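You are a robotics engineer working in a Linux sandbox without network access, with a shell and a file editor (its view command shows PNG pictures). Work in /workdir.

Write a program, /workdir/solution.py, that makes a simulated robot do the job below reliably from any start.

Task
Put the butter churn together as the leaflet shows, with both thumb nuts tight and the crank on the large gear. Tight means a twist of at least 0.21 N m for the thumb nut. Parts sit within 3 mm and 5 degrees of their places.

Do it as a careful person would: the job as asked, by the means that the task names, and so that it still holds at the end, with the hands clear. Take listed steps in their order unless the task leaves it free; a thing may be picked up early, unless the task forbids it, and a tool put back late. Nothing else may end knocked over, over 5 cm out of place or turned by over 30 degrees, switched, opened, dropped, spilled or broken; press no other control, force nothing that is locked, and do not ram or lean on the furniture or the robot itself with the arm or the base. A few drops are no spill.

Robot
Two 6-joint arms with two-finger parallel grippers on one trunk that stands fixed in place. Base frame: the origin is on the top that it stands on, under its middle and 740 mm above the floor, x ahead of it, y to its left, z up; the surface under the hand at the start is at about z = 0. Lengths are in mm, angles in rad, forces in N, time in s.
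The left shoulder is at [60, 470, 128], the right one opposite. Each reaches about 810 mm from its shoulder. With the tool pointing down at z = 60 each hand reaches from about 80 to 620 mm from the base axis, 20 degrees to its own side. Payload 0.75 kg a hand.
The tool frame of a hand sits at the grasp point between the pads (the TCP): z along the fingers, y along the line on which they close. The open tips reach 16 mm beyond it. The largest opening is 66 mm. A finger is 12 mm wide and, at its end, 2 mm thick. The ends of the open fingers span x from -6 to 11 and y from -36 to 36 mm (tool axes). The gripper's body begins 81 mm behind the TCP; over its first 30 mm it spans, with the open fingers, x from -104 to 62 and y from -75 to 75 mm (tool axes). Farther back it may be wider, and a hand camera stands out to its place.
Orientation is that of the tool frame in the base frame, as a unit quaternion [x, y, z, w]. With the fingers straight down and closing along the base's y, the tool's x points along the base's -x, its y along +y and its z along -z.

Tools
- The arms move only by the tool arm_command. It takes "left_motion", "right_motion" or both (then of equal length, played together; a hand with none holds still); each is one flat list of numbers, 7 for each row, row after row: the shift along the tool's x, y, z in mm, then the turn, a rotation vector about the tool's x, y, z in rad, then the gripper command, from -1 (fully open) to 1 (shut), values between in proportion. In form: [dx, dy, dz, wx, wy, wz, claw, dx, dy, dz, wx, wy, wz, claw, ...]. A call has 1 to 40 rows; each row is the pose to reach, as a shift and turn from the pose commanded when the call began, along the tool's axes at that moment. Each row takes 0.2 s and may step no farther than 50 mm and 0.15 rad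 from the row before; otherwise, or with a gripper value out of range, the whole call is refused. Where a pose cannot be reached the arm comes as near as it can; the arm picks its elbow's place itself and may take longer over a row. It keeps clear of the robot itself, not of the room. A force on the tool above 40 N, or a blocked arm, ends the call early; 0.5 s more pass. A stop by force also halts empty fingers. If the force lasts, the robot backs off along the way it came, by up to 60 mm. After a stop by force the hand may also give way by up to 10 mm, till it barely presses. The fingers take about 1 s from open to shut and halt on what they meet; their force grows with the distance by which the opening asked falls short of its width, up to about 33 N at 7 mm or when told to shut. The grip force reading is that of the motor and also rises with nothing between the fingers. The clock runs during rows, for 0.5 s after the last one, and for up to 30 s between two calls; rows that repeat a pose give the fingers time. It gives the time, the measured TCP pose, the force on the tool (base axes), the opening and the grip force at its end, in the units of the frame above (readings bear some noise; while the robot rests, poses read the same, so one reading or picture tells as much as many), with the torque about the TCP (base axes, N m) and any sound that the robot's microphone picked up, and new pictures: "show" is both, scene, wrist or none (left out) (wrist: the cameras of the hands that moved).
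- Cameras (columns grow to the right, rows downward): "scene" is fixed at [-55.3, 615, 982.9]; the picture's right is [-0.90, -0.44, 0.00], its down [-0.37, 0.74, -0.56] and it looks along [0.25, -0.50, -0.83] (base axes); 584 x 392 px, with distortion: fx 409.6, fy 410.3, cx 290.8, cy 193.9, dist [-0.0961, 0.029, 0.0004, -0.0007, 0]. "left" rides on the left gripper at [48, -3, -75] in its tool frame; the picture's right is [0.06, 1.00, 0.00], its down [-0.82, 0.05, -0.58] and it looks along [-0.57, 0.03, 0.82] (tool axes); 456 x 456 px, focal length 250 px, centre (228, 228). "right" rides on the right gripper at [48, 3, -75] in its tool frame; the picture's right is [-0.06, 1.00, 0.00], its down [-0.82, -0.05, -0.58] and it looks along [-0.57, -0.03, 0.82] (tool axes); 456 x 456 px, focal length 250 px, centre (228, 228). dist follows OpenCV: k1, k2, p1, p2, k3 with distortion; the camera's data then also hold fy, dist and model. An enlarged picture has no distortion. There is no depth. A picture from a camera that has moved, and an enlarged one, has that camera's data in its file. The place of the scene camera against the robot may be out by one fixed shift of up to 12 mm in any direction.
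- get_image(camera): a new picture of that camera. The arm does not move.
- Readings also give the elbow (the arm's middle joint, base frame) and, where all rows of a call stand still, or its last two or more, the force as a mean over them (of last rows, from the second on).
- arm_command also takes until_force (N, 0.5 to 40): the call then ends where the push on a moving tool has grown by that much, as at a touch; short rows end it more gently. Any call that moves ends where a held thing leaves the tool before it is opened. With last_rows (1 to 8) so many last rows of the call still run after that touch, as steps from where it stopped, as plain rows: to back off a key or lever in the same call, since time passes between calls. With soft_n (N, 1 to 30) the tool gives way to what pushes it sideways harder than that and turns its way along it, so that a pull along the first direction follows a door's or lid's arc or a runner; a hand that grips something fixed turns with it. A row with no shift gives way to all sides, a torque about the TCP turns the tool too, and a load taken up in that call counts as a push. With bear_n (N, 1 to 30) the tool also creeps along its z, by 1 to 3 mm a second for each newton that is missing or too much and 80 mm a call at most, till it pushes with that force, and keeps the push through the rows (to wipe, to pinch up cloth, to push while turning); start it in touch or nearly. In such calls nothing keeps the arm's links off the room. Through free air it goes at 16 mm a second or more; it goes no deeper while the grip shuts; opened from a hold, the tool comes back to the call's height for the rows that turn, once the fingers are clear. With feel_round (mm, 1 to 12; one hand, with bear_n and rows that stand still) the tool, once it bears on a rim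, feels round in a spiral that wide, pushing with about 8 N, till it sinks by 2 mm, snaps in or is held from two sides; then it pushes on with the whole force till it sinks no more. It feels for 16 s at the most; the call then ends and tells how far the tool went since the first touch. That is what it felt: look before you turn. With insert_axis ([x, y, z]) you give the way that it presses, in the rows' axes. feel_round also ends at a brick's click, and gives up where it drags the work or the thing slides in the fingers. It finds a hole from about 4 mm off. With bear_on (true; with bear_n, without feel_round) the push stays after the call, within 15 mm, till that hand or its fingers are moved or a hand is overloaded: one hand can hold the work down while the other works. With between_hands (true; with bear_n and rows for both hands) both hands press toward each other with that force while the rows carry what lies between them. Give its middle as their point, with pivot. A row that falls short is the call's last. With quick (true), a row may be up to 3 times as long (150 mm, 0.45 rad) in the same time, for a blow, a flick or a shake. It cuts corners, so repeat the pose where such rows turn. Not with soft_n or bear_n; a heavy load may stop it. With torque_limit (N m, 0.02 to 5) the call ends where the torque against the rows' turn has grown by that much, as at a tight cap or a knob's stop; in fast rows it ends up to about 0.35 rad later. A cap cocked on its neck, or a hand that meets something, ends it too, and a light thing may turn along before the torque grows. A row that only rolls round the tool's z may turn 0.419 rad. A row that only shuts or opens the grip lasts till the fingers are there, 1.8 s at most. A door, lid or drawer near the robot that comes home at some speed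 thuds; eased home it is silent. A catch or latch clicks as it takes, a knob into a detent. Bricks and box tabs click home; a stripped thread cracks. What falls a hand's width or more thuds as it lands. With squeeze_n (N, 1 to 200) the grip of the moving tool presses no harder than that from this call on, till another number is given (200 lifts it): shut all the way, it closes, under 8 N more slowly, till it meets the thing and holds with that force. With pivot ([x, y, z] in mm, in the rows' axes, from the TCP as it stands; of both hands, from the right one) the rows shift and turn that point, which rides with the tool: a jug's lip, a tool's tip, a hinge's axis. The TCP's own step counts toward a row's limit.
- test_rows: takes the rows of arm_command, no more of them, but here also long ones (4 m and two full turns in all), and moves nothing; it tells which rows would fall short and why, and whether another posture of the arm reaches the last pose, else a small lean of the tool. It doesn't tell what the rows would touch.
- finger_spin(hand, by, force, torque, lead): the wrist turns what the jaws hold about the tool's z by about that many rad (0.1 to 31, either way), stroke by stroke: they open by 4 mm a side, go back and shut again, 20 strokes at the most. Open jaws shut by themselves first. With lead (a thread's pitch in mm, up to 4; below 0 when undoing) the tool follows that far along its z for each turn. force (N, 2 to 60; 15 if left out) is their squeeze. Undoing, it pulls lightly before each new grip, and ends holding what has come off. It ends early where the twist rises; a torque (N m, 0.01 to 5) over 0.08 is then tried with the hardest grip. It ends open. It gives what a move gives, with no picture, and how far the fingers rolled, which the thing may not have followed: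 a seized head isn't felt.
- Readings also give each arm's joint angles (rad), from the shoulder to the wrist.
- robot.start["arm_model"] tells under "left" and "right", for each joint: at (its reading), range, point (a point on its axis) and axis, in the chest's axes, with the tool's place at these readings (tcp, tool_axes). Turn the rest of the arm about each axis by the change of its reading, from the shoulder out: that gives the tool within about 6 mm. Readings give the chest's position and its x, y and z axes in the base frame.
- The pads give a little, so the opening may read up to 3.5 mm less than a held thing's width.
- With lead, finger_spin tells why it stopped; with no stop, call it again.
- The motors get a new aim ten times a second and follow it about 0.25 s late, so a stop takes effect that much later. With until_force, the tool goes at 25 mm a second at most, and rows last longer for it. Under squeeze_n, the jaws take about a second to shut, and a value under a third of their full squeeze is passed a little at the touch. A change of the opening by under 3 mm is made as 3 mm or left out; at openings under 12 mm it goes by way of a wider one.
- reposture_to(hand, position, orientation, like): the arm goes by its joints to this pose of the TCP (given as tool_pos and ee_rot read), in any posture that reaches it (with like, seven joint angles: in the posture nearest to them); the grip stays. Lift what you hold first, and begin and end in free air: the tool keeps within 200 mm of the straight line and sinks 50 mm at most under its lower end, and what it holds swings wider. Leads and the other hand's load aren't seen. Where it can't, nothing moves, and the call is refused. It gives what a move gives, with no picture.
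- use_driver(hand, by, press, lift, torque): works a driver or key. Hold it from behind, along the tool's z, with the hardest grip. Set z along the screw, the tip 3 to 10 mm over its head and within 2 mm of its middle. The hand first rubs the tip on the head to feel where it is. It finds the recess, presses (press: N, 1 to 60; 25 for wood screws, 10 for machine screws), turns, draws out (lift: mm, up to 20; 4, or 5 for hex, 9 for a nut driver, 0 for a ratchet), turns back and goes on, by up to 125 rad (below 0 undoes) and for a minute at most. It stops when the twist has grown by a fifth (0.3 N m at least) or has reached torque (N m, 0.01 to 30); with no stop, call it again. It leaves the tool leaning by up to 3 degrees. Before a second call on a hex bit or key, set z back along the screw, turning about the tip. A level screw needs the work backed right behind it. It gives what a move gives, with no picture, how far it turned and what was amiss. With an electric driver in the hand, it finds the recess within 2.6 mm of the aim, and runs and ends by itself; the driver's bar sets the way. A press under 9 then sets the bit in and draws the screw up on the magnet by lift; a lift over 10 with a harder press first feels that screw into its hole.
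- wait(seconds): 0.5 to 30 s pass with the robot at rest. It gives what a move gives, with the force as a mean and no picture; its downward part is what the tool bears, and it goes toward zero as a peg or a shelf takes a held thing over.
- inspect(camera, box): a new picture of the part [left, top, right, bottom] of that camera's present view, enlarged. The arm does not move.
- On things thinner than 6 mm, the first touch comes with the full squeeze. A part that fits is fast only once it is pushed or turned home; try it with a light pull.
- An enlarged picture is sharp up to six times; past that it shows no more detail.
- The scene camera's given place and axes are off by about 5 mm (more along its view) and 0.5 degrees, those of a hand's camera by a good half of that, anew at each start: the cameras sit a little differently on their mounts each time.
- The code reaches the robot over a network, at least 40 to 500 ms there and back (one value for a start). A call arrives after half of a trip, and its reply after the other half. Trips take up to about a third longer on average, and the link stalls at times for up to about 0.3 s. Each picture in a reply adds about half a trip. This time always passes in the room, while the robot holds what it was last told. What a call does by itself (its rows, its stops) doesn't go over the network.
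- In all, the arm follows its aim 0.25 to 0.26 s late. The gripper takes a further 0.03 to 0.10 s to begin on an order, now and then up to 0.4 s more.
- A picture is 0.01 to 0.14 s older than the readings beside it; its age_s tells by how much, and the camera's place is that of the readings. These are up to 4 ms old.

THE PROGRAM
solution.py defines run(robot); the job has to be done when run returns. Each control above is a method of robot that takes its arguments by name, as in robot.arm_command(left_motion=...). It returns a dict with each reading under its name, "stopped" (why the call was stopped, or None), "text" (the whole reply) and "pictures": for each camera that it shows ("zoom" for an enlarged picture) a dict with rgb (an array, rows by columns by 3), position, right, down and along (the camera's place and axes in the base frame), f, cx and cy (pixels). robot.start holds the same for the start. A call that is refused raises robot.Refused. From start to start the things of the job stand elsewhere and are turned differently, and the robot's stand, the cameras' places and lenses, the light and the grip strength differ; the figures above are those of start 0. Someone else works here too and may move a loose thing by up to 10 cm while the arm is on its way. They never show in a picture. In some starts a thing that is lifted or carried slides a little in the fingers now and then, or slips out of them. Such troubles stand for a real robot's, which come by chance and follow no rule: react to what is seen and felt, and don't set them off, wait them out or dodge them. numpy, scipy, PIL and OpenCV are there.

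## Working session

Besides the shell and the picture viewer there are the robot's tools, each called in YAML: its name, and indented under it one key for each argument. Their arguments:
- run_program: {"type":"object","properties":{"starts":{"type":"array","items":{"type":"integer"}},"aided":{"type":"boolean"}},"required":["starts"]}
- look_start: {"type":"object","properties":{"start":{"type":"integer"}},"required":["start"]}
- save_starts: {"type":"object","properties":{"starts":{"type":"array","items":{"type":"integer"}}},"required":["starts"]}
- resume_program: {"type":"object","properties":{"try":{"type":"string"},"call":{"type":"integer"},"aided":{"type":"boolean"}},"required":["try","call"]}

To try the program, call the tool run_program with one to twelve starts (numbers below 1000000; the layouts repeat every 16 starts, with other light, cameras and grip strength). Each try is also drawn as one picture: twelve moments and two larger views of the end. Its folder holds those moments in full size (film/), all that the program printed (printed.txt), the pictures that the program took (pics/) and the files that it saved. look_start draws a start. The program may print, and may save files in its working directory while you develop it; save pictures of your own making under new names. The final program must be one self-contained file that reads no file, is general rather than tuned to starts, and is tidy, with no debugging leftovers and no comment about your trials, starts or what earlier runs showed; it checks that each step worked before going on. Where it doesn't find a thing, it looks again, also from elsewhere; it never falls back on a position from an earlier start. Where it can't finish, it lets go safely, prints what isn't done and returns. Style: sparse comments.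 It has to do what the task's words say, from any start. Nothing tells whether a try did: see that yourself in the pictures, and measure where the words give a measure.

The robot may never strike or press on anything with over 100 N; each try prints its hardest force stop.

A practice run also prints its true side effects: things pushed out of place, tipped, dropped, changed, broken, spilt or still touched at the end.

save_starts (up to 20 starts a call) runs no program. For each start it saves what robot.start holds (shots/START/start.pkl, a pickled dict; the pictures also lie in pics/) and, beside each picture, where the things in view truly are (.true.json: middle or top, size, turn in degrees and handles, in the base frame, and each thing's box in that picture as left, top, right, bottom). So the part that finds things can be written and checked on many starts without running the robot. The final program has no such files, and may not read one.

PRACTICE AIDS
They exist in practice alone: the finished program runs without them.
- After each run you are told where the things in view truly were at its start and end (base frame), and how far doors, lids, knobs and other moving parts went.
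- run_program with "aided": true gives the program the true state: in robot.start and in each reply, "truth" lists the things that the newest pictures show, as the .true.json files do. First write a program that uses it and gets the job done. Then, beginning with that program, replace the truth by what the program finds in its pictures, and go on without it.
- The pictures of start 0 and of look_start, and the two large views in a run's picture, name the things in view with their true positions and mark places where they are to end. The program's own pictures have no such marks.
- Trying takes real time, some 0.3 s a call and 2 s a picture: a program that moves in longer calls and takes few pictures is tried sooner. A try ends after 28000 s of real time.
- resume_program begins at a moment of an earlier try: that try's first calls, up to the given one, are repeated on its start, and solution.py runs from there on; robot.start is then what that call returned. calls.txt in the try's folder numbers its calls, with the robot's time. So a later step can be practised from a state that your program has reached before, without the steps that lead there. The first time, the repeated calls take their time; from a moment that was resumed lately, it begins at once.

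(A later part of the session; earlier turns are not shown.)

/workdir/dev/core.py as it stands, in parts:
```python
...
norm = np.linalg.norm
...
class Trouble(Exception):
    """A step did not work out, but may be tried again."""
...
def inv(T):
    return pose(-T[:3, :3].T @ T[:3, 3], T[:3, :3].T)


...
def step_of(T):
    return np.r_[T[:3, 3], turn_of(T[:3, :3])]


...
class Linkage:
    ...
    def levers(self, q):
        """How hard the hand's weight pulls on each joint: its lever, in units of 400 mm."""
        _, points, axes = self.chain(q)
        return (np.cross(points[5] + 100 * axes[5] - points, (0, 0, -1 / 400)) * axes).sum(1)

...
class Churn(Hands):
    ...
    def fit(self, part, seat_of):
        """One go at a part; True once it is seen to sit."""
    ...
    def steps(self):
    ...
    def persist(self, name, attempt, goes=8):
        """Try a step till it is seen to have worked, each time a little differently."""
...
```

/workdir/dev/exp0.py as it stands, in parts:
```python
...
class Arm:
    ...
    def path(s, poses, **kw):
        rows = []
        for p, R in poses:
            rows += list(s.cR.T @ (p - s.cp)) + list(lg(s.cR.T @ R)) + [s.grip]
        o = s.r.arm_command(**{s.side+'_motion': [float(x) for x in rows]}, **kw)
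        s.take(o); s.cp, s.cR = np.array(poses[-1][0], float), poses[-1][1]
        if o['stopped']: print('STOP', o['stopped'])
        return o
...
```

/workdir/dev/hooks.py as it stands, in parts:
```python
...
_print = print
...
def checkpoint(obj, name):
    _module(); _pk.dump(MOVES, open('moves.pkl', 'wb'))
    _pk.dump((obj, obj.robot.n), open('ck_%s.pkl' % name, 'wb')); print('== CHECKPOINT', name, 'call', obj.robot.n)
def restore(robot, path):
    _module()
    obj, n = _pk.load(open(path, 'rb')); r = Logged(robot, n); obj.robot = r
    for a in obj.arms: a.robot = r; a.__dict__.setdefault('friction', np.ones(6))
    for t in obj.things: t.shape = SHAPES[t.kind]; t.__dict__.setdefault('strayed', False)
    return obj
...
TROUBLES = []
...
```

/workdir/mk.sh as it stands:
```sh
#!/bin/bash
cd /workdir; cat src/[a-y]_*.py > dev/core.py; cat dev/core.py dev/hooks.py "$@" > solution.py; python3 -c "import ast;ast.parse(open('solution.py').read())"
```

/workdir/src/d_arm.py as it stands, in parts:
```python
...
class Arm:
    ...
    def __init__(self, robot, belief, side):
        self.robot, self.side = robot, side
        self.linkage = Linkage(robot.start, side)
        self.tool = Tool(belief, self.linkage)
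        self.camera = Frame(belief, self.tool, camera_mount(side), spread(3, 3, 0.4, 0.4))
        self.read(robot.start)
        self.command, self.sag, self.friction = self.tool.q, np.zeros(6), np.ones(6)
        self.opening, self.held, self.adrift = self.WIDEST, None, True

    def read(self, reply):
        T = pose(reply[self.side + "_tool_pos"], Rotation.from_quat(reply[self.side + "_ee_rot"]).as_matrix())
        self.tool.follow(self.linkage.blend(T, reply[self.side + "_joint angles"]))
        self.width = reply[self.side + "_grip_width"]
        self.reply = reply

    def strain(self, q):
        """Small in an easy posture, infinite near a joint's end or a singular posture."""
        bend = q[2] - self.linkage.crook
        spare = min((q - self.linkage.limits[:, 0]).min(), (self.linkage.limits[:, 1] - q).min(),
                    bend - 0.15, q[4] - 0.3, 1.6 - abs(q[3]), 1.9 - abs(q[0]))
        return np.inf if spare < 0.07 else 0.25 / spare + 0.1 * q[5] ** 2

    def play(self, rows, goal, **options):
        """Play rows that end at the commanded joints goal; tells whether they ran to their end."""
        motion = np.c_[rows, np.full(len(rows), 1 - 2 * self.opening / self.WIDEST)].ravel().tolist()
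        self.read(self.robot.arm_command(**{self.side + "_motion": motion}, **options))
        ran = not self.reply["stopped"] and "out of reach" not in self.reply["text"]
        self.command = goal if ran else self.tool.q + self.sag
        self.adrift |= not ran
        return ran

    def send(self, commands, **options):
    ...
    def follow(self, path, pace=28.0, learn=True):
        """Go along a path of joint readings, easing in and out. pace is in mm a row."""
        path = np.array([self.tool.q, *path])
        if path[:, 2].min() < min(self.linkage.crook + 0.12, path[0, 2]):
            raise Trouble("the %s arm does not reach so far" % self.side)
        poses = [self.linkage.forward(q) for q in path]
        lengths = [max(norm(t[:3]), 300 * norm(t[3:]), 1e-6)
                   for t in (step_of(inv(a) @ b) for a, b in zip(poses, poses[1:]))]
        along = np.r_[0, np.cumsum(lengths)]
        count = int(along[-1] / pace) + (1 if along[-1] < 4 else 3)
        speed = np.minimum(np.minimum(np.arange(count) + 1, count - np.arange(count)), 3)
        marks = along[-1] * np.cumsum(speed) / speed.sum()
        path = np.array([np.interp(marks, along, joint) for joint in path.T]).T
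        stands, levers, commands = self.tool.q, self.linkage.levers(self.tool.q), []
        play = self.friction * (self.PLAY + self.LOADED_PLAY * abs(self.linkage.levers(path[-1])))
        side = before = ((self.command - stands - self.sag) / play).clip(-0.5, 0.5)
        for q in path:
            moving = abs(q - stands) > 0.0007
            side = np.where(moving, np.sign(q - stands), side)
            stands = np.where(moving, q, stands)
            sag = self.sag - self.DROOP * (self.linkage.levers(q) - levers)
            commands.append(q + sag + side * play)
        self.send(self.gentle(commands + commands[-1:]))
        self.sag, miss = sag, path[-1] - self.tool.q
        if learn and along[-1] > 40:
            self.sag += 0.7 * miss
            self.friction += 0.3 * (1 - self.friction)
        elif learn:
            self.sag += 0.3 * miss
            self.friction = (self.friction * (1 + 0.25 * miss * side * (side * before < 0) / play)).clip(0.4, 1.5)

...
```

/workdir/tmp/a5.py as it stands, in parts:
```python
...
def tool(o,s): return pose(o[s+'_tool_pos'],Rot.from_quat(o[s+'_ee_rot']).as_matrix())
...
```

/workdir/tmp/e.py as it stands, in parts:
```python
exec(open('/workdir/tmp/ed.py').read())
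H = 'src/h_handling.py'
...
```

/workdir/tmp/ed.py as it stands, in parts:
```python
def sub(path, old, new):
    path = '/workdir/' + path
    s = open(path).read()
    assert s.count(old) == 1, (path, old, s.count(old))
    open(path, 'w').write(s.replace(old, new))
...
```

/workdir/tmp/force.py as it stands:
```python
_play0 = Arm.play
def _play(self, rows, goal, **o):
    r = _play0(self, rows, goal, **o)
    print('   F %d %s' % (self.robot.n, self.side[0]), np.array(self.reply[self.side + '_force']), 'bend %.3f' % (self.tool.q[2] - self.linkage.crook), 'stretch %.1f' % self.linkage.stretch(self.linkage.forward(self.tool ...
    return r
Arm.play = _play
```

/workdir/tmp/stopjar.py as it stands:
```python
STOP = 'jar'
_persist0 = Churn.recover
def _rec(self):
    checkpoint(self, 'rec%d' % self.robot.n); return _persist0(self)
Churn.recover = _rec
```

```bash
cd /workdir; grep -v " see \|examine\|FOUND\|>> \|Could not" runs/054_start101/log.txt | cut -c1-170 | tail -62 | grep -v TROUBLE | sed 's/the force on the tool.*//'
```

```text
  [seize] 72 w 4.8 gf 32.8 off [-0.65 -0.51  0.04  0.03 -0.24  0.53]
   F 73 l [ 1.1 -0.2 -9.5] bend 1.570 stretch 177.3 q [-0.41  0.13  1.77 -0.11  0.85  0.43] e [  2. -42. -19.  -2.  -5. -13.] sag [  1. -15.  -6.  -1.  -5.  -0.]
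  [gauge] 74 True w 4.6 in hand (34.2 35.6 113.4 | -16.2 15.9 yaw -45.1)
   F 75 l [ 1.9 -1.3 -9.8] bend 1.523 stretch 167.3 q [-0.41  0.11  1.72 -0.1   0.93  0.43] e [  2. -38. -23.  -4.  -1. -13.] sag [  1. -20.  -8.  -1.  -6.  -4.]
   F 76 l [-4.9 11.4 -7.3] bend 0.347 stretch 9.1 q [-1.18  0.79  0.54  0.22  1.44 -0.41] e [ -1. -31.   6.   6. -19. -19.] sag [  1. -21. -11.  -2.  -5.  -6.]
  !! STOP 77 stopped in row 4 (left hand): 
   F 77 l [-3.6  8.6 -5.5] bend 0.405 stretch 12.4 q [-1.18  0.79  0.6   0.23  1.41 -0.42] e [ -0. -85. -26.   2.  -0. -15.] sag [  1. -44.   4.   4. -16. -15.]
== CHECKPOINT rec77 call 77
   F 78 l [-4.1  8.7 -6.3] bend 0.405 stretch 12.3 q [-1.18  0.79  0.6   0.23  1.41 -0.42] e [  1. -45.   5.   4. -16. -15.] sag [  1. -44.   4.   4. -16. -15.]
   F 79 l [-5.8 16.9 -9.3] bend 0.296 stretch 6.6 q [-1.18  0.84  0.49  0.23  1.49 -0.4 ] e [  1. -42.  -6.   1. -12. -17.] sag [  1. -44.   4.   4. -16. -15.]
  !! STOP 80 stopped in row 4 (left hand): 
   F 80 l [-4.7 14.  -4.7] bend 0.457 stretch 15.7 q [-1.16  0.8   0.65  0.23  1.42 -0.41] e [ 172. -909. 1268.   38. -520. -132.] sag [  1. -49.   3.   4. -16. -16.]
== CHECKPOINT rec80 call 80
   F 81 l [-6.5 15.8 -5.5] bend 0.451 stretch 15.4 q [-1.16  0.8   0.65  0.23  1.43 -0.4 ] e [  1. -52.   8.   4. -18. -20.] sag [  1. -49.   3.   4. -16. -16.]
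   F 82 l [-5.2 11.4 -6.8] bend 0.174 stretch 2.3 q [-1.17  0.91  0.37  0.23  1.61 -0.36] e [  8. -81.  51.  -0. -40. -22.] sag [  1. -49.   3.   4. -16. -16.]
  !! STOP 83 stopped in row 11 (left hand): 
   F 83 l [-4.2  9.4 -5.9] bend 0.586 stretch 25.8 q [-1.05  0.78  0.78  0.51  1.23 -0.37] e [  28. -190.   87.   68.  -92.  -30.] sag [  3. -63.  20.   3. -24. -18.]
== CHECKPOINT rec83 call 83
   F 84 l [-5.  10.3 -6.1] bend 0.583 stretch 25.6 q [-1.05  0.78  0.78  0.51  1.23 -0.38] e [  7. -63.  22.   7. -27. -18.] sag [  3. -63.  20.   3. -24. -18.]
   F 85 l [-9.3 16.1 -8.1] bend 0.367 stretch 10.2 q [-1.06  0.82  0.56  0.48  1.39 -0.29] e [  9. -76.  58.   6. -44. -37.] sag [  3. -63.  20.   3. -24. -18.]
  !! STOP 86 stopped in row 4 (left hand): 
   F 86 l [-7.4 15.3 -4.5] bend 0.508 stretch 19.4 q [-1.06  0.81  0.7   0.46  1.34 -0.32] e [ -10. -873. 1173. -160. -428. -311.] sag [  4. -69.  32.   4. -30. -24.]
== CHECKPOINT rec86 call 86
   F 87 l [-8.  15.2 -5.1] bend 0.504 stretch 19.1 q [-1.06  0.81  0.7   0.46  1.35 -0.32] e [  5. -71.  36.   2. -33. -24.] sag [  4. -69.  32.   4. -30. -24.]
   F 88 l [-8.6 13.2 -8.2] bend 0.225 stretch 3.8 q [-1.06  0.9   0.42  0.45  1.53 -0.23] e [   5. -101.   81.   -1.  -51.  -40.] sag [  4. -69.  32.   4. -30. -24.]
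  !! STOP 89 stopped in row 4 (left hand): 
   F 89 l [-8.  13.5 -0.3] bend 0.408 stretch 12.5 q [-1.06  0.86  0.6   0.44  1.46 -0.3 ] e [ -13. -937. 1289. -148. -548. -337.] sag [  4. -80.  47.   3. -37. -29.]
== CHECKPOINT rec89 call 89
   F 90 l [-9.  14.7 -0.9] bend 0.396 stretch 11.8 q [-1.06  0.87  0.59  0.44  1.46 -0.29] e [  4. -87.  59.   2. -43. -34.] sag [  4. -80.  47.   3. -37. -29.]
   F 91 l [-6.5 11.6 -5.7] bend 0.152 stretch 1.8 q [-1.06  0.97  0.35  0.44  1.61 -0.23] e [   5. -135.  129.    1.  -76.  -45.] sag [  4. -80.  47.   3. -37. -29.]
   F 92 l [ 10.8 -19.6  -2.4] bend 0.279 stretch 5.9 q [-1.06  0.91  0.48  0.45  1.59 -0.24] e [   3. -147.   84.    0.  -52.  -36.] sag [  5. -99.  72.   3. -49. -34.]
  !! STOP 93 stopped in row 6 (left hand): 
   F 93 l [-7.4 12.8 -3.7] bend 0.656 stretch 32.3 q [-1.1   0.71  0.85  0.43  1.45 -0.39] e [ -212. -1128.  1390.   -53.  -492.  -525.] sag [   5. -111.   75.    2.  -49
== CHECKPOINT rec93 call 93
   F 94 l [-6.3 12.7 -4.9] bend 0.649 stretch 31.6 q [-1.1   0.72  0.85  0.43  1.45 -0.39] e [   4. -114.   82.    2.  -51.  -36.] sag [   5. -111.   75.    2.  -49.  -34
   F 95 l [-8.4 15.9 -8.9] bend 0.435 stretch 14.3 q [-1.1   0.77  0.63  0.43  1.61 -0.32] e [   1. -141.  118.   -2.  -64.  -46.] sag [   5. -111.   75.    2.  -49.  -34
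  !! STOP 96 stopped in row 5 (left hand): 
   F 96 l [-5.3 11.5 -1.7] bend 0.650 stretch 31.7 q [-1.12  0.71  0.85  0.43  1.51 -0.4 ] e [ -197. -1111.  1472.   -33.  -645.  -557.] sag [   4. -122.   89.    1.  -54
== CHECKPOINT rec96 call 96
   F 97 l [-6.6 13.4 -2.7] bend 0.643 stretch 31.0 q [-1.12  0.72  0.84  0.43  1.52 -0.4 ] e [   3. -125.   96.    2.  -58.  -42.] sag [   4. -122.   89.    1.  -54.  -38
   F 98 l [-7.7 15.7 -9.3] bend 0.408 stretch 12.5 q [-1.12  0.78  0.6   0.43  1.68 -0.33] e [  -0. -162.  149.    3.  -80.  -52.] sag [   4. -122.   89.    1.  -54.  -38
  !! STOP 99 stopped in row 4 (left hand): 
   F 99 l [-6.1 11.3 -2.1] bend 0.617 stretch 28.6 q [-1.14  0.73  0.81  0.43  1.58 -0.41] e [ -181. -1142.  1523.   -34.  -723.  -551.] sag [   3. -135.  108.    1.  -63
Traceback (most recent call last):
  File "solution.py", line 2209, in run
    go(robot)
    ~~^^^^^^^
  File "solution.py", line 2223, in go
    B.persist(name, step)
    ~~~~~~~~~^^^^^^^^^^^^
  File "solution.py", line 2042, in persist
    raise Halt("no try worked")
churn.Halt: no try worked
```

```bash
cd /workdir; cp -r src tmp/src_054; cat tmp/ed.py; python3 - <<'EOF'
exec(open('/workdir/tmp/ed.py').read())
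import re
p='/workdir/src/d_arm.py'; s=open(p).read()
s=s.replace('''        self.command = goal if ran else self.tool.q + self.sag
        self.adrift |= not ran
        return ran
''','''        if not ran:
            self.sag, self.adrift = -self.DROOP * self.linkage.levers(self.tool.q), True
        self.command = goal if ran else self.tool.q + self.sag
        return ran
''')
s=s.replace('''        lengths = [max(norm(t[:3]), 300 * norm(t[3:]), 1e-6)
                   for t in (step_of(inv(a) @ b) for a, b in zip(poses, poses[1:]))]
''','''        steps = np.array([step_of(inv(a) @ b) for a, b in zip(poses, poses[1:])])
        # A quick elbow in a stretched arm would read as a great force.
        turns = np.maximum(norm(steps[:, 3:], axis=1), abs(np.diff(path[:, 2])))
        lengths = np.maximum(norm(steps[:, :3], axis=1), 300 * turns + 1e-6)
''')
s=s.replace("self.sag, miss = sag, path[-1] - self.tool.q","self.sag, miss = sag, (path[-1] - self.tool.q).clip(-0.02, 0.02)")
open(p,'w').write(s)
EOF
grep -n "lengths\|miss" src/d_arm.py; ./mk.sh dev/main.py tmp/force.py tmp/stopjar.py
```

```text
def sub(path, old, new):
    path = '/workdir/' + path
    s = open(path).read()
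    assert s.count(old) == 1, (path, old, s.count(old))
    open(path, 'w').write(s.replace(old, new))
def between(path, a, b, new):
    path = '/workdir/' + path
    s = open(path).read()
    i = s.index(a); j = s.index(b, i) if b else len(s)
    open(path, 'w').write(s[:i] + new + s[j:])
79:        lengths = np.maximum(norm(steps[:, :3], axis=1), 300 * turns + 1e-6)
80:        along = np.r_[0, np.cumsum(lengths)]
95:        self.sag, miss = sag, (path[-1] - self.tool.q).clip(-0.02, 0.02)
97:            self.sag += 0.7 * miss
100:            self.sag += 0.3 * miss
101:            self.friction = (self.friction * (1 + 0.25 * miss * side * (side * before < 0) / play)).clip(0.4, 1.5)
```

run_program:
  starts: [101]

```text
start 101: the program ran to its end; ended at 167 s after 100 calls; force stops 0; side effects: none; picture: runs/055_start101/film.png
truly, at the start (base frame, mm): churn stand middle [311.0, -128.0, 82.0], turned -25.0 degrees; churn jar middle [449.0, 234.0, 64.0], turned -87.0 degrees; churn dasher middle [361.0, 367.0, 77.0], turned 127.0 degrees; churn lid middle [435.0, -382.0, 22.0], turned -91.0 degrees; small gear middle [343.0, -364.0, 14.0], turned -91.0 degrees; large gear middle [305.0, -304.0, 22.0], turned -91.0 degrees; churn crank middle [153.0, -357.0, 22.0], turned -81.0 degrees; thumb nut middle [359.0, 260.0, 12.0], turned 61.0 degrees; thumb nut middle [346.0, -445.0, 12.0], turned 89.0 degrees; grey prep tray middle [373.0, -380.0, 6.0], turned -91.0 degrees; teal prep tray middle [392.0, 287.0, 6.0], turned -87.0 degrees; napkin middle [326.0, -684.0, 18.0], its own corners [[304.0, -685.0, 1.0], [258.0, -757.0, 1.0], [353.0, -686.0, 1.0], [361.0, -560.0, 3.0]], 23% lying open
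truly, at the end (base frame, mm): churn stand middle [311.0, -128.0, 82.0], turned -25.0 degrees; churn jar middle [313.0, -128.0, 76.0], turned -86.0 degrees; churn dasher middle [361.0, 367.0, 77.0], turned 127.0 degrees; churn lid middle [435.0, -382.0, 22.0], turned -91.0 degrees; small gear middle [343.0, -364.0, 14.0], turned -91.0 degrees; large gear middle [305.0, -304.0, 22.0], turned -91.0 degrees; churn crank middle [153.0, -357.0, 22.0], turned -81.0 degrees; thumb nut middle [359.0, 260.0, 12.0], turned 61.0 degrees; thumb nut middle [346.0, -445.0, 12.0], turned 89.0 degrees; churn leaflet middle [613.0, -70.0, 133.0], turned -90.0 degrees; grey prep tray middle [373.0, -380.0, 6.0], turned -91.0 degrees; napkin middle [326.0, -684.0, 18.0], its own corners [[304.0, -685.0, 1.0], [258.0, -757.0, 1.0], [353.0, -686.0, 1.0], [361.0, -560.0, 3.0]], 23% lying open; teal prep tray middle [392.0, 287.0, 6.0], turned -87.0 degrees
```

```bash
cd /workdir; grep -v " see \|examine\|FOUND\|>> \|Could not" runs/055_start101/log.txt | cut -c1-170 | tail -36 | grep -v TROUBLE | sed 's/the force on the tool.*//'; grep -c . runs/055_start101/calls.txt; grep "out of reach" -c runs/055_start101/log.txt
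```

```text
   F 66 l [ 4.7 -2.7  0.8] bend 1.587 stretch 180.9 q [-0.39  0.18  1.78 -0.19  0.79  0.59] e [ -2. -21.   0.   4.   3.  -3.] sag [ -0. -15.  -5.  -3.  -1.   2.]
   F 67 l [-1.4  0.2 -1.2] bend 1.587 stretch 181.0 q [-0.39  0.18  1.78 -0.19  0.79  0.59] e [ -0. -15.  -5.  -1.  -1.  -0.] sag [ -1. -15.  -5.  -1.  -1.   2.]
   F 68 l [ 3.  -0.7  0.5] bend 1.588 stretch 181.0 q [-0.39  0.18  1.78 -0.19  0.79  0.59] e [  2. -15.  -6.  -0.   2.  -8.] sag [ -1. -15.  -5.  -1.  -1.   2.]
  [seize] 68 w 4.1 gf 33.4 off [-1.22 -0.76  0.04  0.1  -0.36  0.4 ]
   F 69 l [  2.6  -0.1 -10. ] bend 1.538 stretch 170.4 q [-0.39  0.16  1.73 -0.17  0.88  0.58] e [  0. -43. -22.  -1.   2. -20.] sag [ -1. -15.  -5.  -1.  -1.   2.]
  [gauge] 70 True w 4.1 in hand (34.6 34.7 113.7 | -16.5 16.1 yaw -45.1)
   F 71 l [  1.5  -1.1 -10.5] bend 1.486 stretch 159.6 q [-0.39  0.14  1.68 -0.16  0.96  0.58] e [ -1. -42. -18.   1.  -3. -20.] sag [ -1. -20.  -9.  -2.  -1.  -4.]
   F 72 l [ -6.4  16.7 -10.2] bend 0.340 stretch 8.8 q [-1.19  0.8   0.54  0.24  1.45 -0.41] e [  2. -32.  13.   0. -23. -21.] sag [ -1. -21. -10.  -2.  -2.  -8.]
   F 73 l [  4.4 -11.1  -4.7] bend 0.355 stretch 9.5 q [-1.19  0.78  0.55  0.23  1.43 -0.42] e [  5. -70.  22.  -1. -26. -13.] sag [  2. -42.   4.  -2. -17. -15.]
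  [gauge] 74 True w 3.9 in hand (34.7 34.5 113.5 | -16.6 16.1 yaw -45.0)
   F 77 l [-0.2  0.  -2.5] bend 0.442 stretch 14.8 q [-1.18  0.81  0.64  0.23  1.31 -0.43] e [ -1. -22.   0.   9. -10. -18.] sag [  2. -45.   8.  -1. -19. -13.]
   F 78 l [ 11.8 -27.7  -2.9] bend 0.492 stretch 18.2 q [-1.19  0.81  0.69  0.24  1.27 -0.45] e [ -0. -62. -18.   1.   1.  -6.] sag [ -1. -44.  -1.   5. -10. -15.]
   F 79 l [-1.7  5.1 -6.6] bend 0.495 stretch 18.5 q [-1.18  0.81  0.69  0.24  1.27 -0.46] e [  2. -21. -37.  -4.   9.   5.] sag [ -1. -44.  -7.   3.  -6. -11.]
   F 80 l [-6.9 16.9 -8.6] bend 0.466 stretch 16.3 q [-1.18  0.81  0.66  0.24  1.3  -0.44] e [  2. -21. -13.  -3. -12.  -6.] sag [ -0. -43. -13.   1.  -2.  -7.]
   F 81 l [-1.7  3.7 -4.2] bend 0.465 stretch 16.3 q [-1.18  0.81  0.66  0.24  1.29 -0.44] e [  2. -21.  -1.  -4. -14. -11.] sag [  0. -42. -12.   1.  -5.  -8.]
   F 82 l [-6.5 14.9 -8.5] bend 0.463 stretch 16.2 q [-1.18  0.81  0.66  0.23  1.3  -0.44] e [  0. -32.   4.   2. -21. -11.] sag [  0. -42. -10.   0.  -8.  -8.]
   F 83 l [-4.8 11.4 -7.9] bend 0.469 stretch 16.6 q [-1.18  0.81  0.66  0.24  1.29 -0.44] e [  0. -32.   0.   2. -14. -12.] sag [  0. -42.  -8.   1. -11.  -8.]
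  [approach] 84 (-0.7 0.5 10.8 | 0.2 -0.0 yaw 29.9) want yaw 30
   F 85 l [-2.7  9.2 -6.5] bend 0.467 stretch 16.4 q [-1.18  0.81  0.66  0.24  1.29 -0.44] e [  0. -33.  -2.   2. -19. -15.] sag [  0. -42.  -7.   1. -12.  -9.]
   F 86 l [ 3.3 -5.2 -2. ] bend 0.469 stretch 16.6 q [-1.18  0.81  0.67  0.24  1.27 -0.44] e [  0. -32.  -5.   2.  -6. -16.] sag [  0. -42.  -7.   1. -13. -10.]
   F 87 l [  4.9 -13.   -1.8] bend 0.480 stretch 17.4 q [-1.18  0.81  0.68  0.24  1.27 -0.44] e [  0. -33. -17.  -0.   4. -15.] sag [  0. -42.  -7.   1. -11. -11.]
   F 88 l [ 1.8 -4.5 -5.8] bend 0.489 stretch 18.0 q [-1.18  0.81  0.69  0.24  1.26 -0.44] e [  0. -32. -23.  -1.   4. -11.] sag [  0. -42. -11.   0.  -7. -11.]
   F 89 l [ 1.8 -4.5 -4.4] bend 0.495 stretch 18.5 q [-1.18  0.81  0.69  0.24  1.26 -0.44] e [  0. -31. -22.   0.   2. -11.] sag [  0. -42. -13.   0.  -4. -11.]
   F 90 l [-1.7  5.5 -8. ] bend 0.494 stretch 18.4 q [-1.18  0.81  0.69  0.24  1.27 -0.45] e [ -0. -31. -18.   7.  -9. -10.] sag [  0. -42. -15.   1.  -3. -11.]
   F 91 l [-1.2  3.2 -6.7] bend 0.493 stretch 18.3 q [-1.18  0.81  0.69  0.24  1.27 -0.44] e [ -0. -32. -16.   1.  -8.  -8.] sag [  0. -42. -15.   2.  -5. -10.]
   F 92 l [-1.9  4.6 -6.5] bend 0.493 stretch 18.3 q [-1.18  0.81  0.69  0.24  1.26 -0.44] e [ -0. -32. -16.  -6.  -8. -10.] sag [  0. -42. -15.   1.  -5. -10.]
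   F 93 l [-6.  12.3 -8.4] bend 0.483 stretch 17.6 q [-1.18  0.81  0.68  0.24  1.27 -0.44] e [ -0. -32.  -6.  -1. -15.  -9.] sag [  0. -42. -14.  -0.  -6. -10.]
   F 94 l [ 2.9 -4.3 -1.5] bend 0.500 stretch 18.8 q [-1.18  0.81  0.7   0.24  1.26 -0.45] e [ -0. -13. -26.  -3.   8.  -5.] sag [ -0. -42. -11.   1.  -8. -10.]
    94 dip to 1.7 from [-0.83 -0.01  6.94  0.02] got [-0.4  -0.    1.67  0.06]
   F 95 l [  8.8 -22.7  -2.8] bend 0.521 stretch 20.4 q [-1.18  0.8   0.72  0.25  1.24 -0.45] e [ -2. -63.   4.   2. -14. -15.] sag [ -0. -42. -11.   1.  -8. -10.]
  [lower] 96 (1.7 0.3 -0.0 | -0.3 -0.0 yaw 30.0)
   F 97 l [ 1.1 -0.9 -6.4] bend 0.525 stretch 20.8 q [-1.18  0.8   0.72  0.25  1.23 -0.45] e [  0. -40. -16.   1.  -5.  -8.] sag [ -0. -42. -11.   1.  -8. -10.]
   F 98 l [  6.4 -16.9   1. ] bend 0.514 stretch 19.9 q [-1.18  0.8   0.71  0.25  1.23 -0.46] e [ -0. -39.  -4.   1.  -3.  -1.] sag [ -0. -42. -11.   1.  -8. -10.]
   F 99 l [-5.6 14.4 -4.9] bend 0.272 stretch 5.6 q [-1.18  0.84  0.47  0.24  1.41 -0.43] e [  0.  -3. -23.  -4.   4.   3.] sag [ -0. -42. -11.   1.  -8. -10.]
  [sits] 100 jar True (1.6 0.3 -0.6 | -0.2 0.0 yaw 30.1)
== CHECKPOINT jar call 100
100
0
```

```bash
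cd /workdir; python3 - <<'EOF'
exec(open('/workdir/tmp/ed.py').read())
sub('src/d_arm.py', '''        self.opening, self.held, self.adrift = self.WIDEST, None, True
''', '''        self.opening, self.held, self.adrift, self.easy_bend = self.WIDEST, None, True, 0.0
''')
sub('src/d_arm.py', '''        return np.inf if spare < 0.07 else 0.25 / spare + 0.1 * q[5] ** 2
''', '''        return np.inf if spare < 0.07 else 0.25 / spare + 0.1 * q[5] ** 2 + 20 * max(self.easy_bend - bend, 0)
''')
sub('src/d_arm.py', '''        self.command = goal if ran else self.tool.q + self.sag
''', '''        if "force" in (self.reply["stopped"] or "") and self.tool.q[2] - self.linkage.crook < 0.7:
            self.easy_bend = 0.8
        self.command = goal if ran else self.tool.q + self.sag
''')
sub('dev/hooks.py', "a.__dict__.setdefault('friction', np.ones(6))", "a.__dict__.setdefault('friction', np.ones(6)); a.__dict__.setdefault('easy_bend', 0.0)")
EOF
cat > tmp/rec.py <<'EOF'
def go(robot):
    B = restore(robot, '/workdir/runs/054_start101/ck_rec77.pkl')
    a = B.arms[0]; a.sag = -a.DROOP * a.linkage.levers(a.tool.q); a.command = a.tool.q + a.sag; a.easy_bend = 0.8
    first = [True]
    def attempt():
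        if first: first.pop(); raise Trouble('resumed')
        return B.fit(B.jar, B.jar_seat)
    B.persist('jar', attempt); checkpoint(B, 'jar'); _print('DONE', TROUBLES)
EOF
./mk.sh dev/main.py tmp/force.py tmp/rec.py
```

```text
(no output)
```

resume_program:
  try: "054_start101"
  call: 77

```text
start 101: the program ran to its end; ended at 269 s after 70 calls; force stops 3, the hardest at 40 N; side effects: none; picture: runs/056_start101/film.png
truly, at the start (base frame, mm): churn stand middle [311.0, -128.0, 82.0], turned -25.0 degrees; churn jar middle [449.0, 234.0, 64.0], turned -87.0 degrees; churn dasher middle [361.0, 367.0, 77.0], turned 127.0 degrees; churn lid middle [435.0, -382.0, 22.0], turned -91.0 degrees; small gear middle [343.0, -364.0, 14.0], turned -91.0 degrees; large gear middle [305.0, -304.0, 22.0], turned -91.0 degrees; churn crank middle [153.0, -357.0, 22.0], turned -81.0 degrees; thumb nut middle [359.0, 260.0, 12.0], turned 61.0 degrees; thumb nut middle [346.0, -445.0, 12.0], turned 89.0 degrees; grey prep tray middle [373.0, -380.0, 6.0], turned -91.0 degrees; teal prep tray middle [392.0, 287.0, 6.0], turned -87.0 degrees; napkin middle [326.0, -684.0, 18.0], its own corners [[304.0, -685.0, 1.0], [258.0, -757.0, 1.0], [353.0, -686.0, 1.0], [361.0, -560.0, 3.0]], 23% lying open
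truly, at the end (base frame, mm): churn stand middle [311.0, -128.0, 82.0], turned -25.0 degrees; churn jar middle [312.0, -127.0, 76.0], turned -141.0 degrees; churn dasher middle [361.0, 367.0, 77.0], turned 127.0 degrees; churn lid middle [435.0, -382.0, 22.0], turned -91.0 degrees; small gear middle [343.0, -364.0, 14.0], turned -91.0 degrees; large gear middle [305.0, -304.0, 22.0], turned -91.0 degrees; churn crank middle [153.0, -357.0, 22.0], turned -81.0 degrees; thumb nut middle [359.0, 260.0, 12.0], turned 61.0 degrees; thumb nut middle [346.0, -445.0, 12.0], turned 89.0 degrees; grey prep tray middle [373.0, -380.0, 6.0], turned -91.0 degrees; churn leaflet middle [613.0, -70.0, 133.0], turned -90.0 degrees; teal prep tray middle [392.0, 287.0, 6.0], turned -87.0 degrees
DONE ['resumed', 'the left arm was stopped: stopped in row 5 (left hand): the ', 'the left arm was stopped: stopped in row 9 (left hand): the ']
```

```bash
cd /workdir; grep -v " see \|examine\|FOUND\|>> \|Could not" runs/056_start101/log.txt | cut -c1-170 | head -34 | grep -v TROUBLE | sed 's/the force on the tool.*//'; grep plan runs/056_start101/log.txt
```

```text
   F 78 l [-3.5  9.7 -5.3] bend 0.405 stretch 12.4 q [-1.18  0.79  0.6   0.23  1.41 -0.42] e [  0. -27.  -7.   2.  -1.   0.] sag [ -0. -26.  -7.   2.  -1.  -0.]
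   F 79 l [-6.4 16.  -7.9] bend 0.315 stretch 7.5 q [-1.18  0.83  0.51  0.23  1.48 -0.4 ] e [ -0. -16. -36.  -0.  10.   0.] sag [ -0. -26.  -7.   2.  -1.  -0.]
  !! STOP 80 stopped in row 5 (left hand): 
   F 80 l [-7.2 15.2 -6.4] bend 0.426 stretch 13.7 q [-1.17  0.82  0.62  0.23  1.44 -0.41] e [ 177. -907. 1282.   37. -520. -115.] sag [ -0. -26.  -6.   2.  -1.   0.]
   F 81 l [-7.3 15.6 -5.9] bend 0.421 stretch 13.4 q [-1.17  0.82  0.62  0.23  1.44 -0.41] e [ -0. -29.  -1.   2.  -4.  -1.] sag [ -0. -26.  -6.   2.  -1.   0.]
   F 82 l [-6.  16.1 -8.9] bend 0.246 stretch 4.6 q [-1.17  0.89  0.44  0.23  1.56 -0.38] e [ -0. -35.   0.   0.   0.  -2.] sag [ -0. -26.  -6.   2.  -1.   0.]
  !! STOP 83 stopped in row 9 (left hand): 
   F 83 l [-5.7 13.7 -4. ] bend 0.635 stretch 30.3 q [-1.16  0.7   0.83  0.31  1.38 -0.54] e [  22. -325.  383.   99. -182. -158.] sag [ -0. -25.  -6.   3.  -1.  -0.]
   F 84 l [-6.1 14.6 -3.7] bend 0.633 stretch 30.1 q [-1.16  0.7   0.83  0.31  1.38 -0.54] e [ -0. -26.  -4.   4.  -3.  -0.] sag [ -0. -25.  -6.   3.  -1.  -0.]
   F 85 l [-6.6 16.3 -9.2] bend 0.436 stretch 14.3 q [-1.16  0.76  0.63  0.3   1.54 -0.49] e [ -0. -36.  -1.   2.  -5.  -4.] sag [ -0. -25.  -6.   3.  -1.  -0.]
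   F 86 l [ 4.6 -9.1 -3.7] bend 1.605 stretch 184.8 q [-1.15  0.05  1.8   0.33  0.97 -0.7 ] e [  3. -54.  -3.  -4.  -1.   0.] sag [ -0. -39.   1.   4.  -6.  -4.]
   F 87 l [ 1.1 -7.4 -3.7] bend 1.971 stretch 271.2 q [-1.32 -0.31  2.17  0.38  1.   -0.88] e [ -1. -45.  -3.   0.  10.  -5.] sag [  1. -39.  -6.  -3.  -1.   0.]
   F 88 l [ 0.2 -0.9 -1.1] bend 2.034 stretch 287.3 q [-1.32 -0.29  2.23  0.4   0.92 -0.92] e [  1. -18.  -6.   5.   4.  -6.] sag [  1. -35.  -7.  -2.   5.  -2.]
  [gauge] 89 True w 4.4 in hand (34.1 35.7 115.5 | -13.9 13.4 yaw -45.1)
   F 91 l [-1.8  5.9 -6.1] bend 2.022 stretch 284.1 q [-1.29 -0.25  2.22  0.34  0.94 -0.86] e [  6. -26. -19.  -4.  10.   5.] sag [  1. -33.  -8.  -1.   5.  -3.]
   F 92 l [ 0.9 -2.  -8.2] bend 2.016 stretch 282.6 q [-1.28 -0.25  2.21  0.34  0.94 -0.86] e [  2. -46. -17.  -2.   7.   3.] sag [  2. -35. -10.  -1.   6.  -1.]
  [approach] 93 (-0.1 2.4 15.0 | 0.5 -0.7 yaw 13.8) want yaw 15
   F 94 l [-0.3  0.4 -2. ] bend 2.042 stretch 289.3 q [-1.31 -0.25  2.24  0.36  0.9  -0.91] e [  6. -22.  -0.   2.  -1.  -7.] sag [  1. -35. -10.  -1.   5.  -1.]
   F 96 l [-0.6 -0.6 -1. ] bend 2.060 stretch 293.8 q [-1.3  -0.24  2.26  0.37  0.88 -0.91] e [ 10. -24.  -5.  -2.   4.  -3.] sag [  4. -34.  -9.  -1.   4.  -2.]
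   F 98 l [-0.5  0.   3.9] bend 2.064 stretch 295.0 q [-1.3  -0.23  2.26  0.38  0.86 -0.93] e [  8. -22.  -2.  -2.   5.   4.] sag [  4. -34.  -9.  -1.   4.  -2.]
  [lower] 99 (-0.1 -2.1 -1.5 | -0.1 0.3 yaw 15.1)
   F 100 l [ 2.  -0.8 -4.8] bend 2.065 stretch 295.1 q [-1.3  -0.23  2.26  0.38  0.86 -0.94] e [  4. -34.  -9.  -2.   5.  -1.] sag [  4. -34.  -9.  -1.   4.  -2.]
   F 101 l [ 0.5 -0.8 -2.7] bend 2.065 stretch 295.1 q [-1.3  -0.23  2.26  0.37  0.86 -0.94] e [  4. -33.  -9.   1.   6.   7.] sag [  4. -34.  -9.  -1.   4.  -2.]
   F 102 l [ 0.3  0.2 -4.4] bend 1.968 stretch 270.3 q [-1.3  -0.31  2.16  0.33  1.   -0.88] e [  2. -30. -18.   5.  15.   1.] sag [  4. -34.  -9.  -1.   4.  -2.]
   F 103 l [-3.6  6.2 -4.9] bend 1.265 stretch 117.3 q [-1.1   0.04  1.46 -0.11  1.71 -1.07] e [  9. -14. -19.  -1.  14.   4.] sag [  2. -23. -11.   5.   9.  -2.]
   F 104 l [-2.7  4.1 -5.2] bend 1.259 stretch 116.1 q [-1.1   0.04  1.46 -0.11  1.72 -1.07] e [  8. -21. -15.   1.   8.  13.] sag [  6. -27. -12.   1.  10.   5.]
   F 105 l [-2.3  4.1 -3.6] bend 1.258 stretch 115.9 q [-1.1   0.04  1.45 -0.11  1.72 -1.07] e [  7. -21. -14.   0.   8.  11.] sag [  6. -27. -11.   1.   9.   6.]
   F 108 l [-4.6  9.  -1.9] bend 0.971 stretch 70.0 q [-1.06  0.53  1.17 -0.26  0.98  0.67] e [  6. -24.  -3.  -4.  -4.  11.] sag [  6. -27. -11.   1.   9.   6.]
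   F 109 l [  6.4 -11.5   1.4] bend 0.982 stretch 71.6 q [-1.06  0.52  1.18 -0.26  0.98  0.68] e [  2. -53.   8.  -0.  -2.   1.] sag [  4. -39.  -2.  -1.   2.   7.]
  [plan] 111 left jar cost 11.0 lean 36 yaw -40
  [plan] 111 right jar cost 6.4 lean 24 yaw 140
  [plan] 111 left jar cost 11.0 lean 36 yaw -40
  [plan] 111 right jar cost 6.4 lean 24 yaw 140
```

```bash
cd /workdir; cat src/*.py > solution.py; python3 -m pyflakes solution.py 2>/dev/null; python3 -c "import solution"
```

```text
(no output)
```

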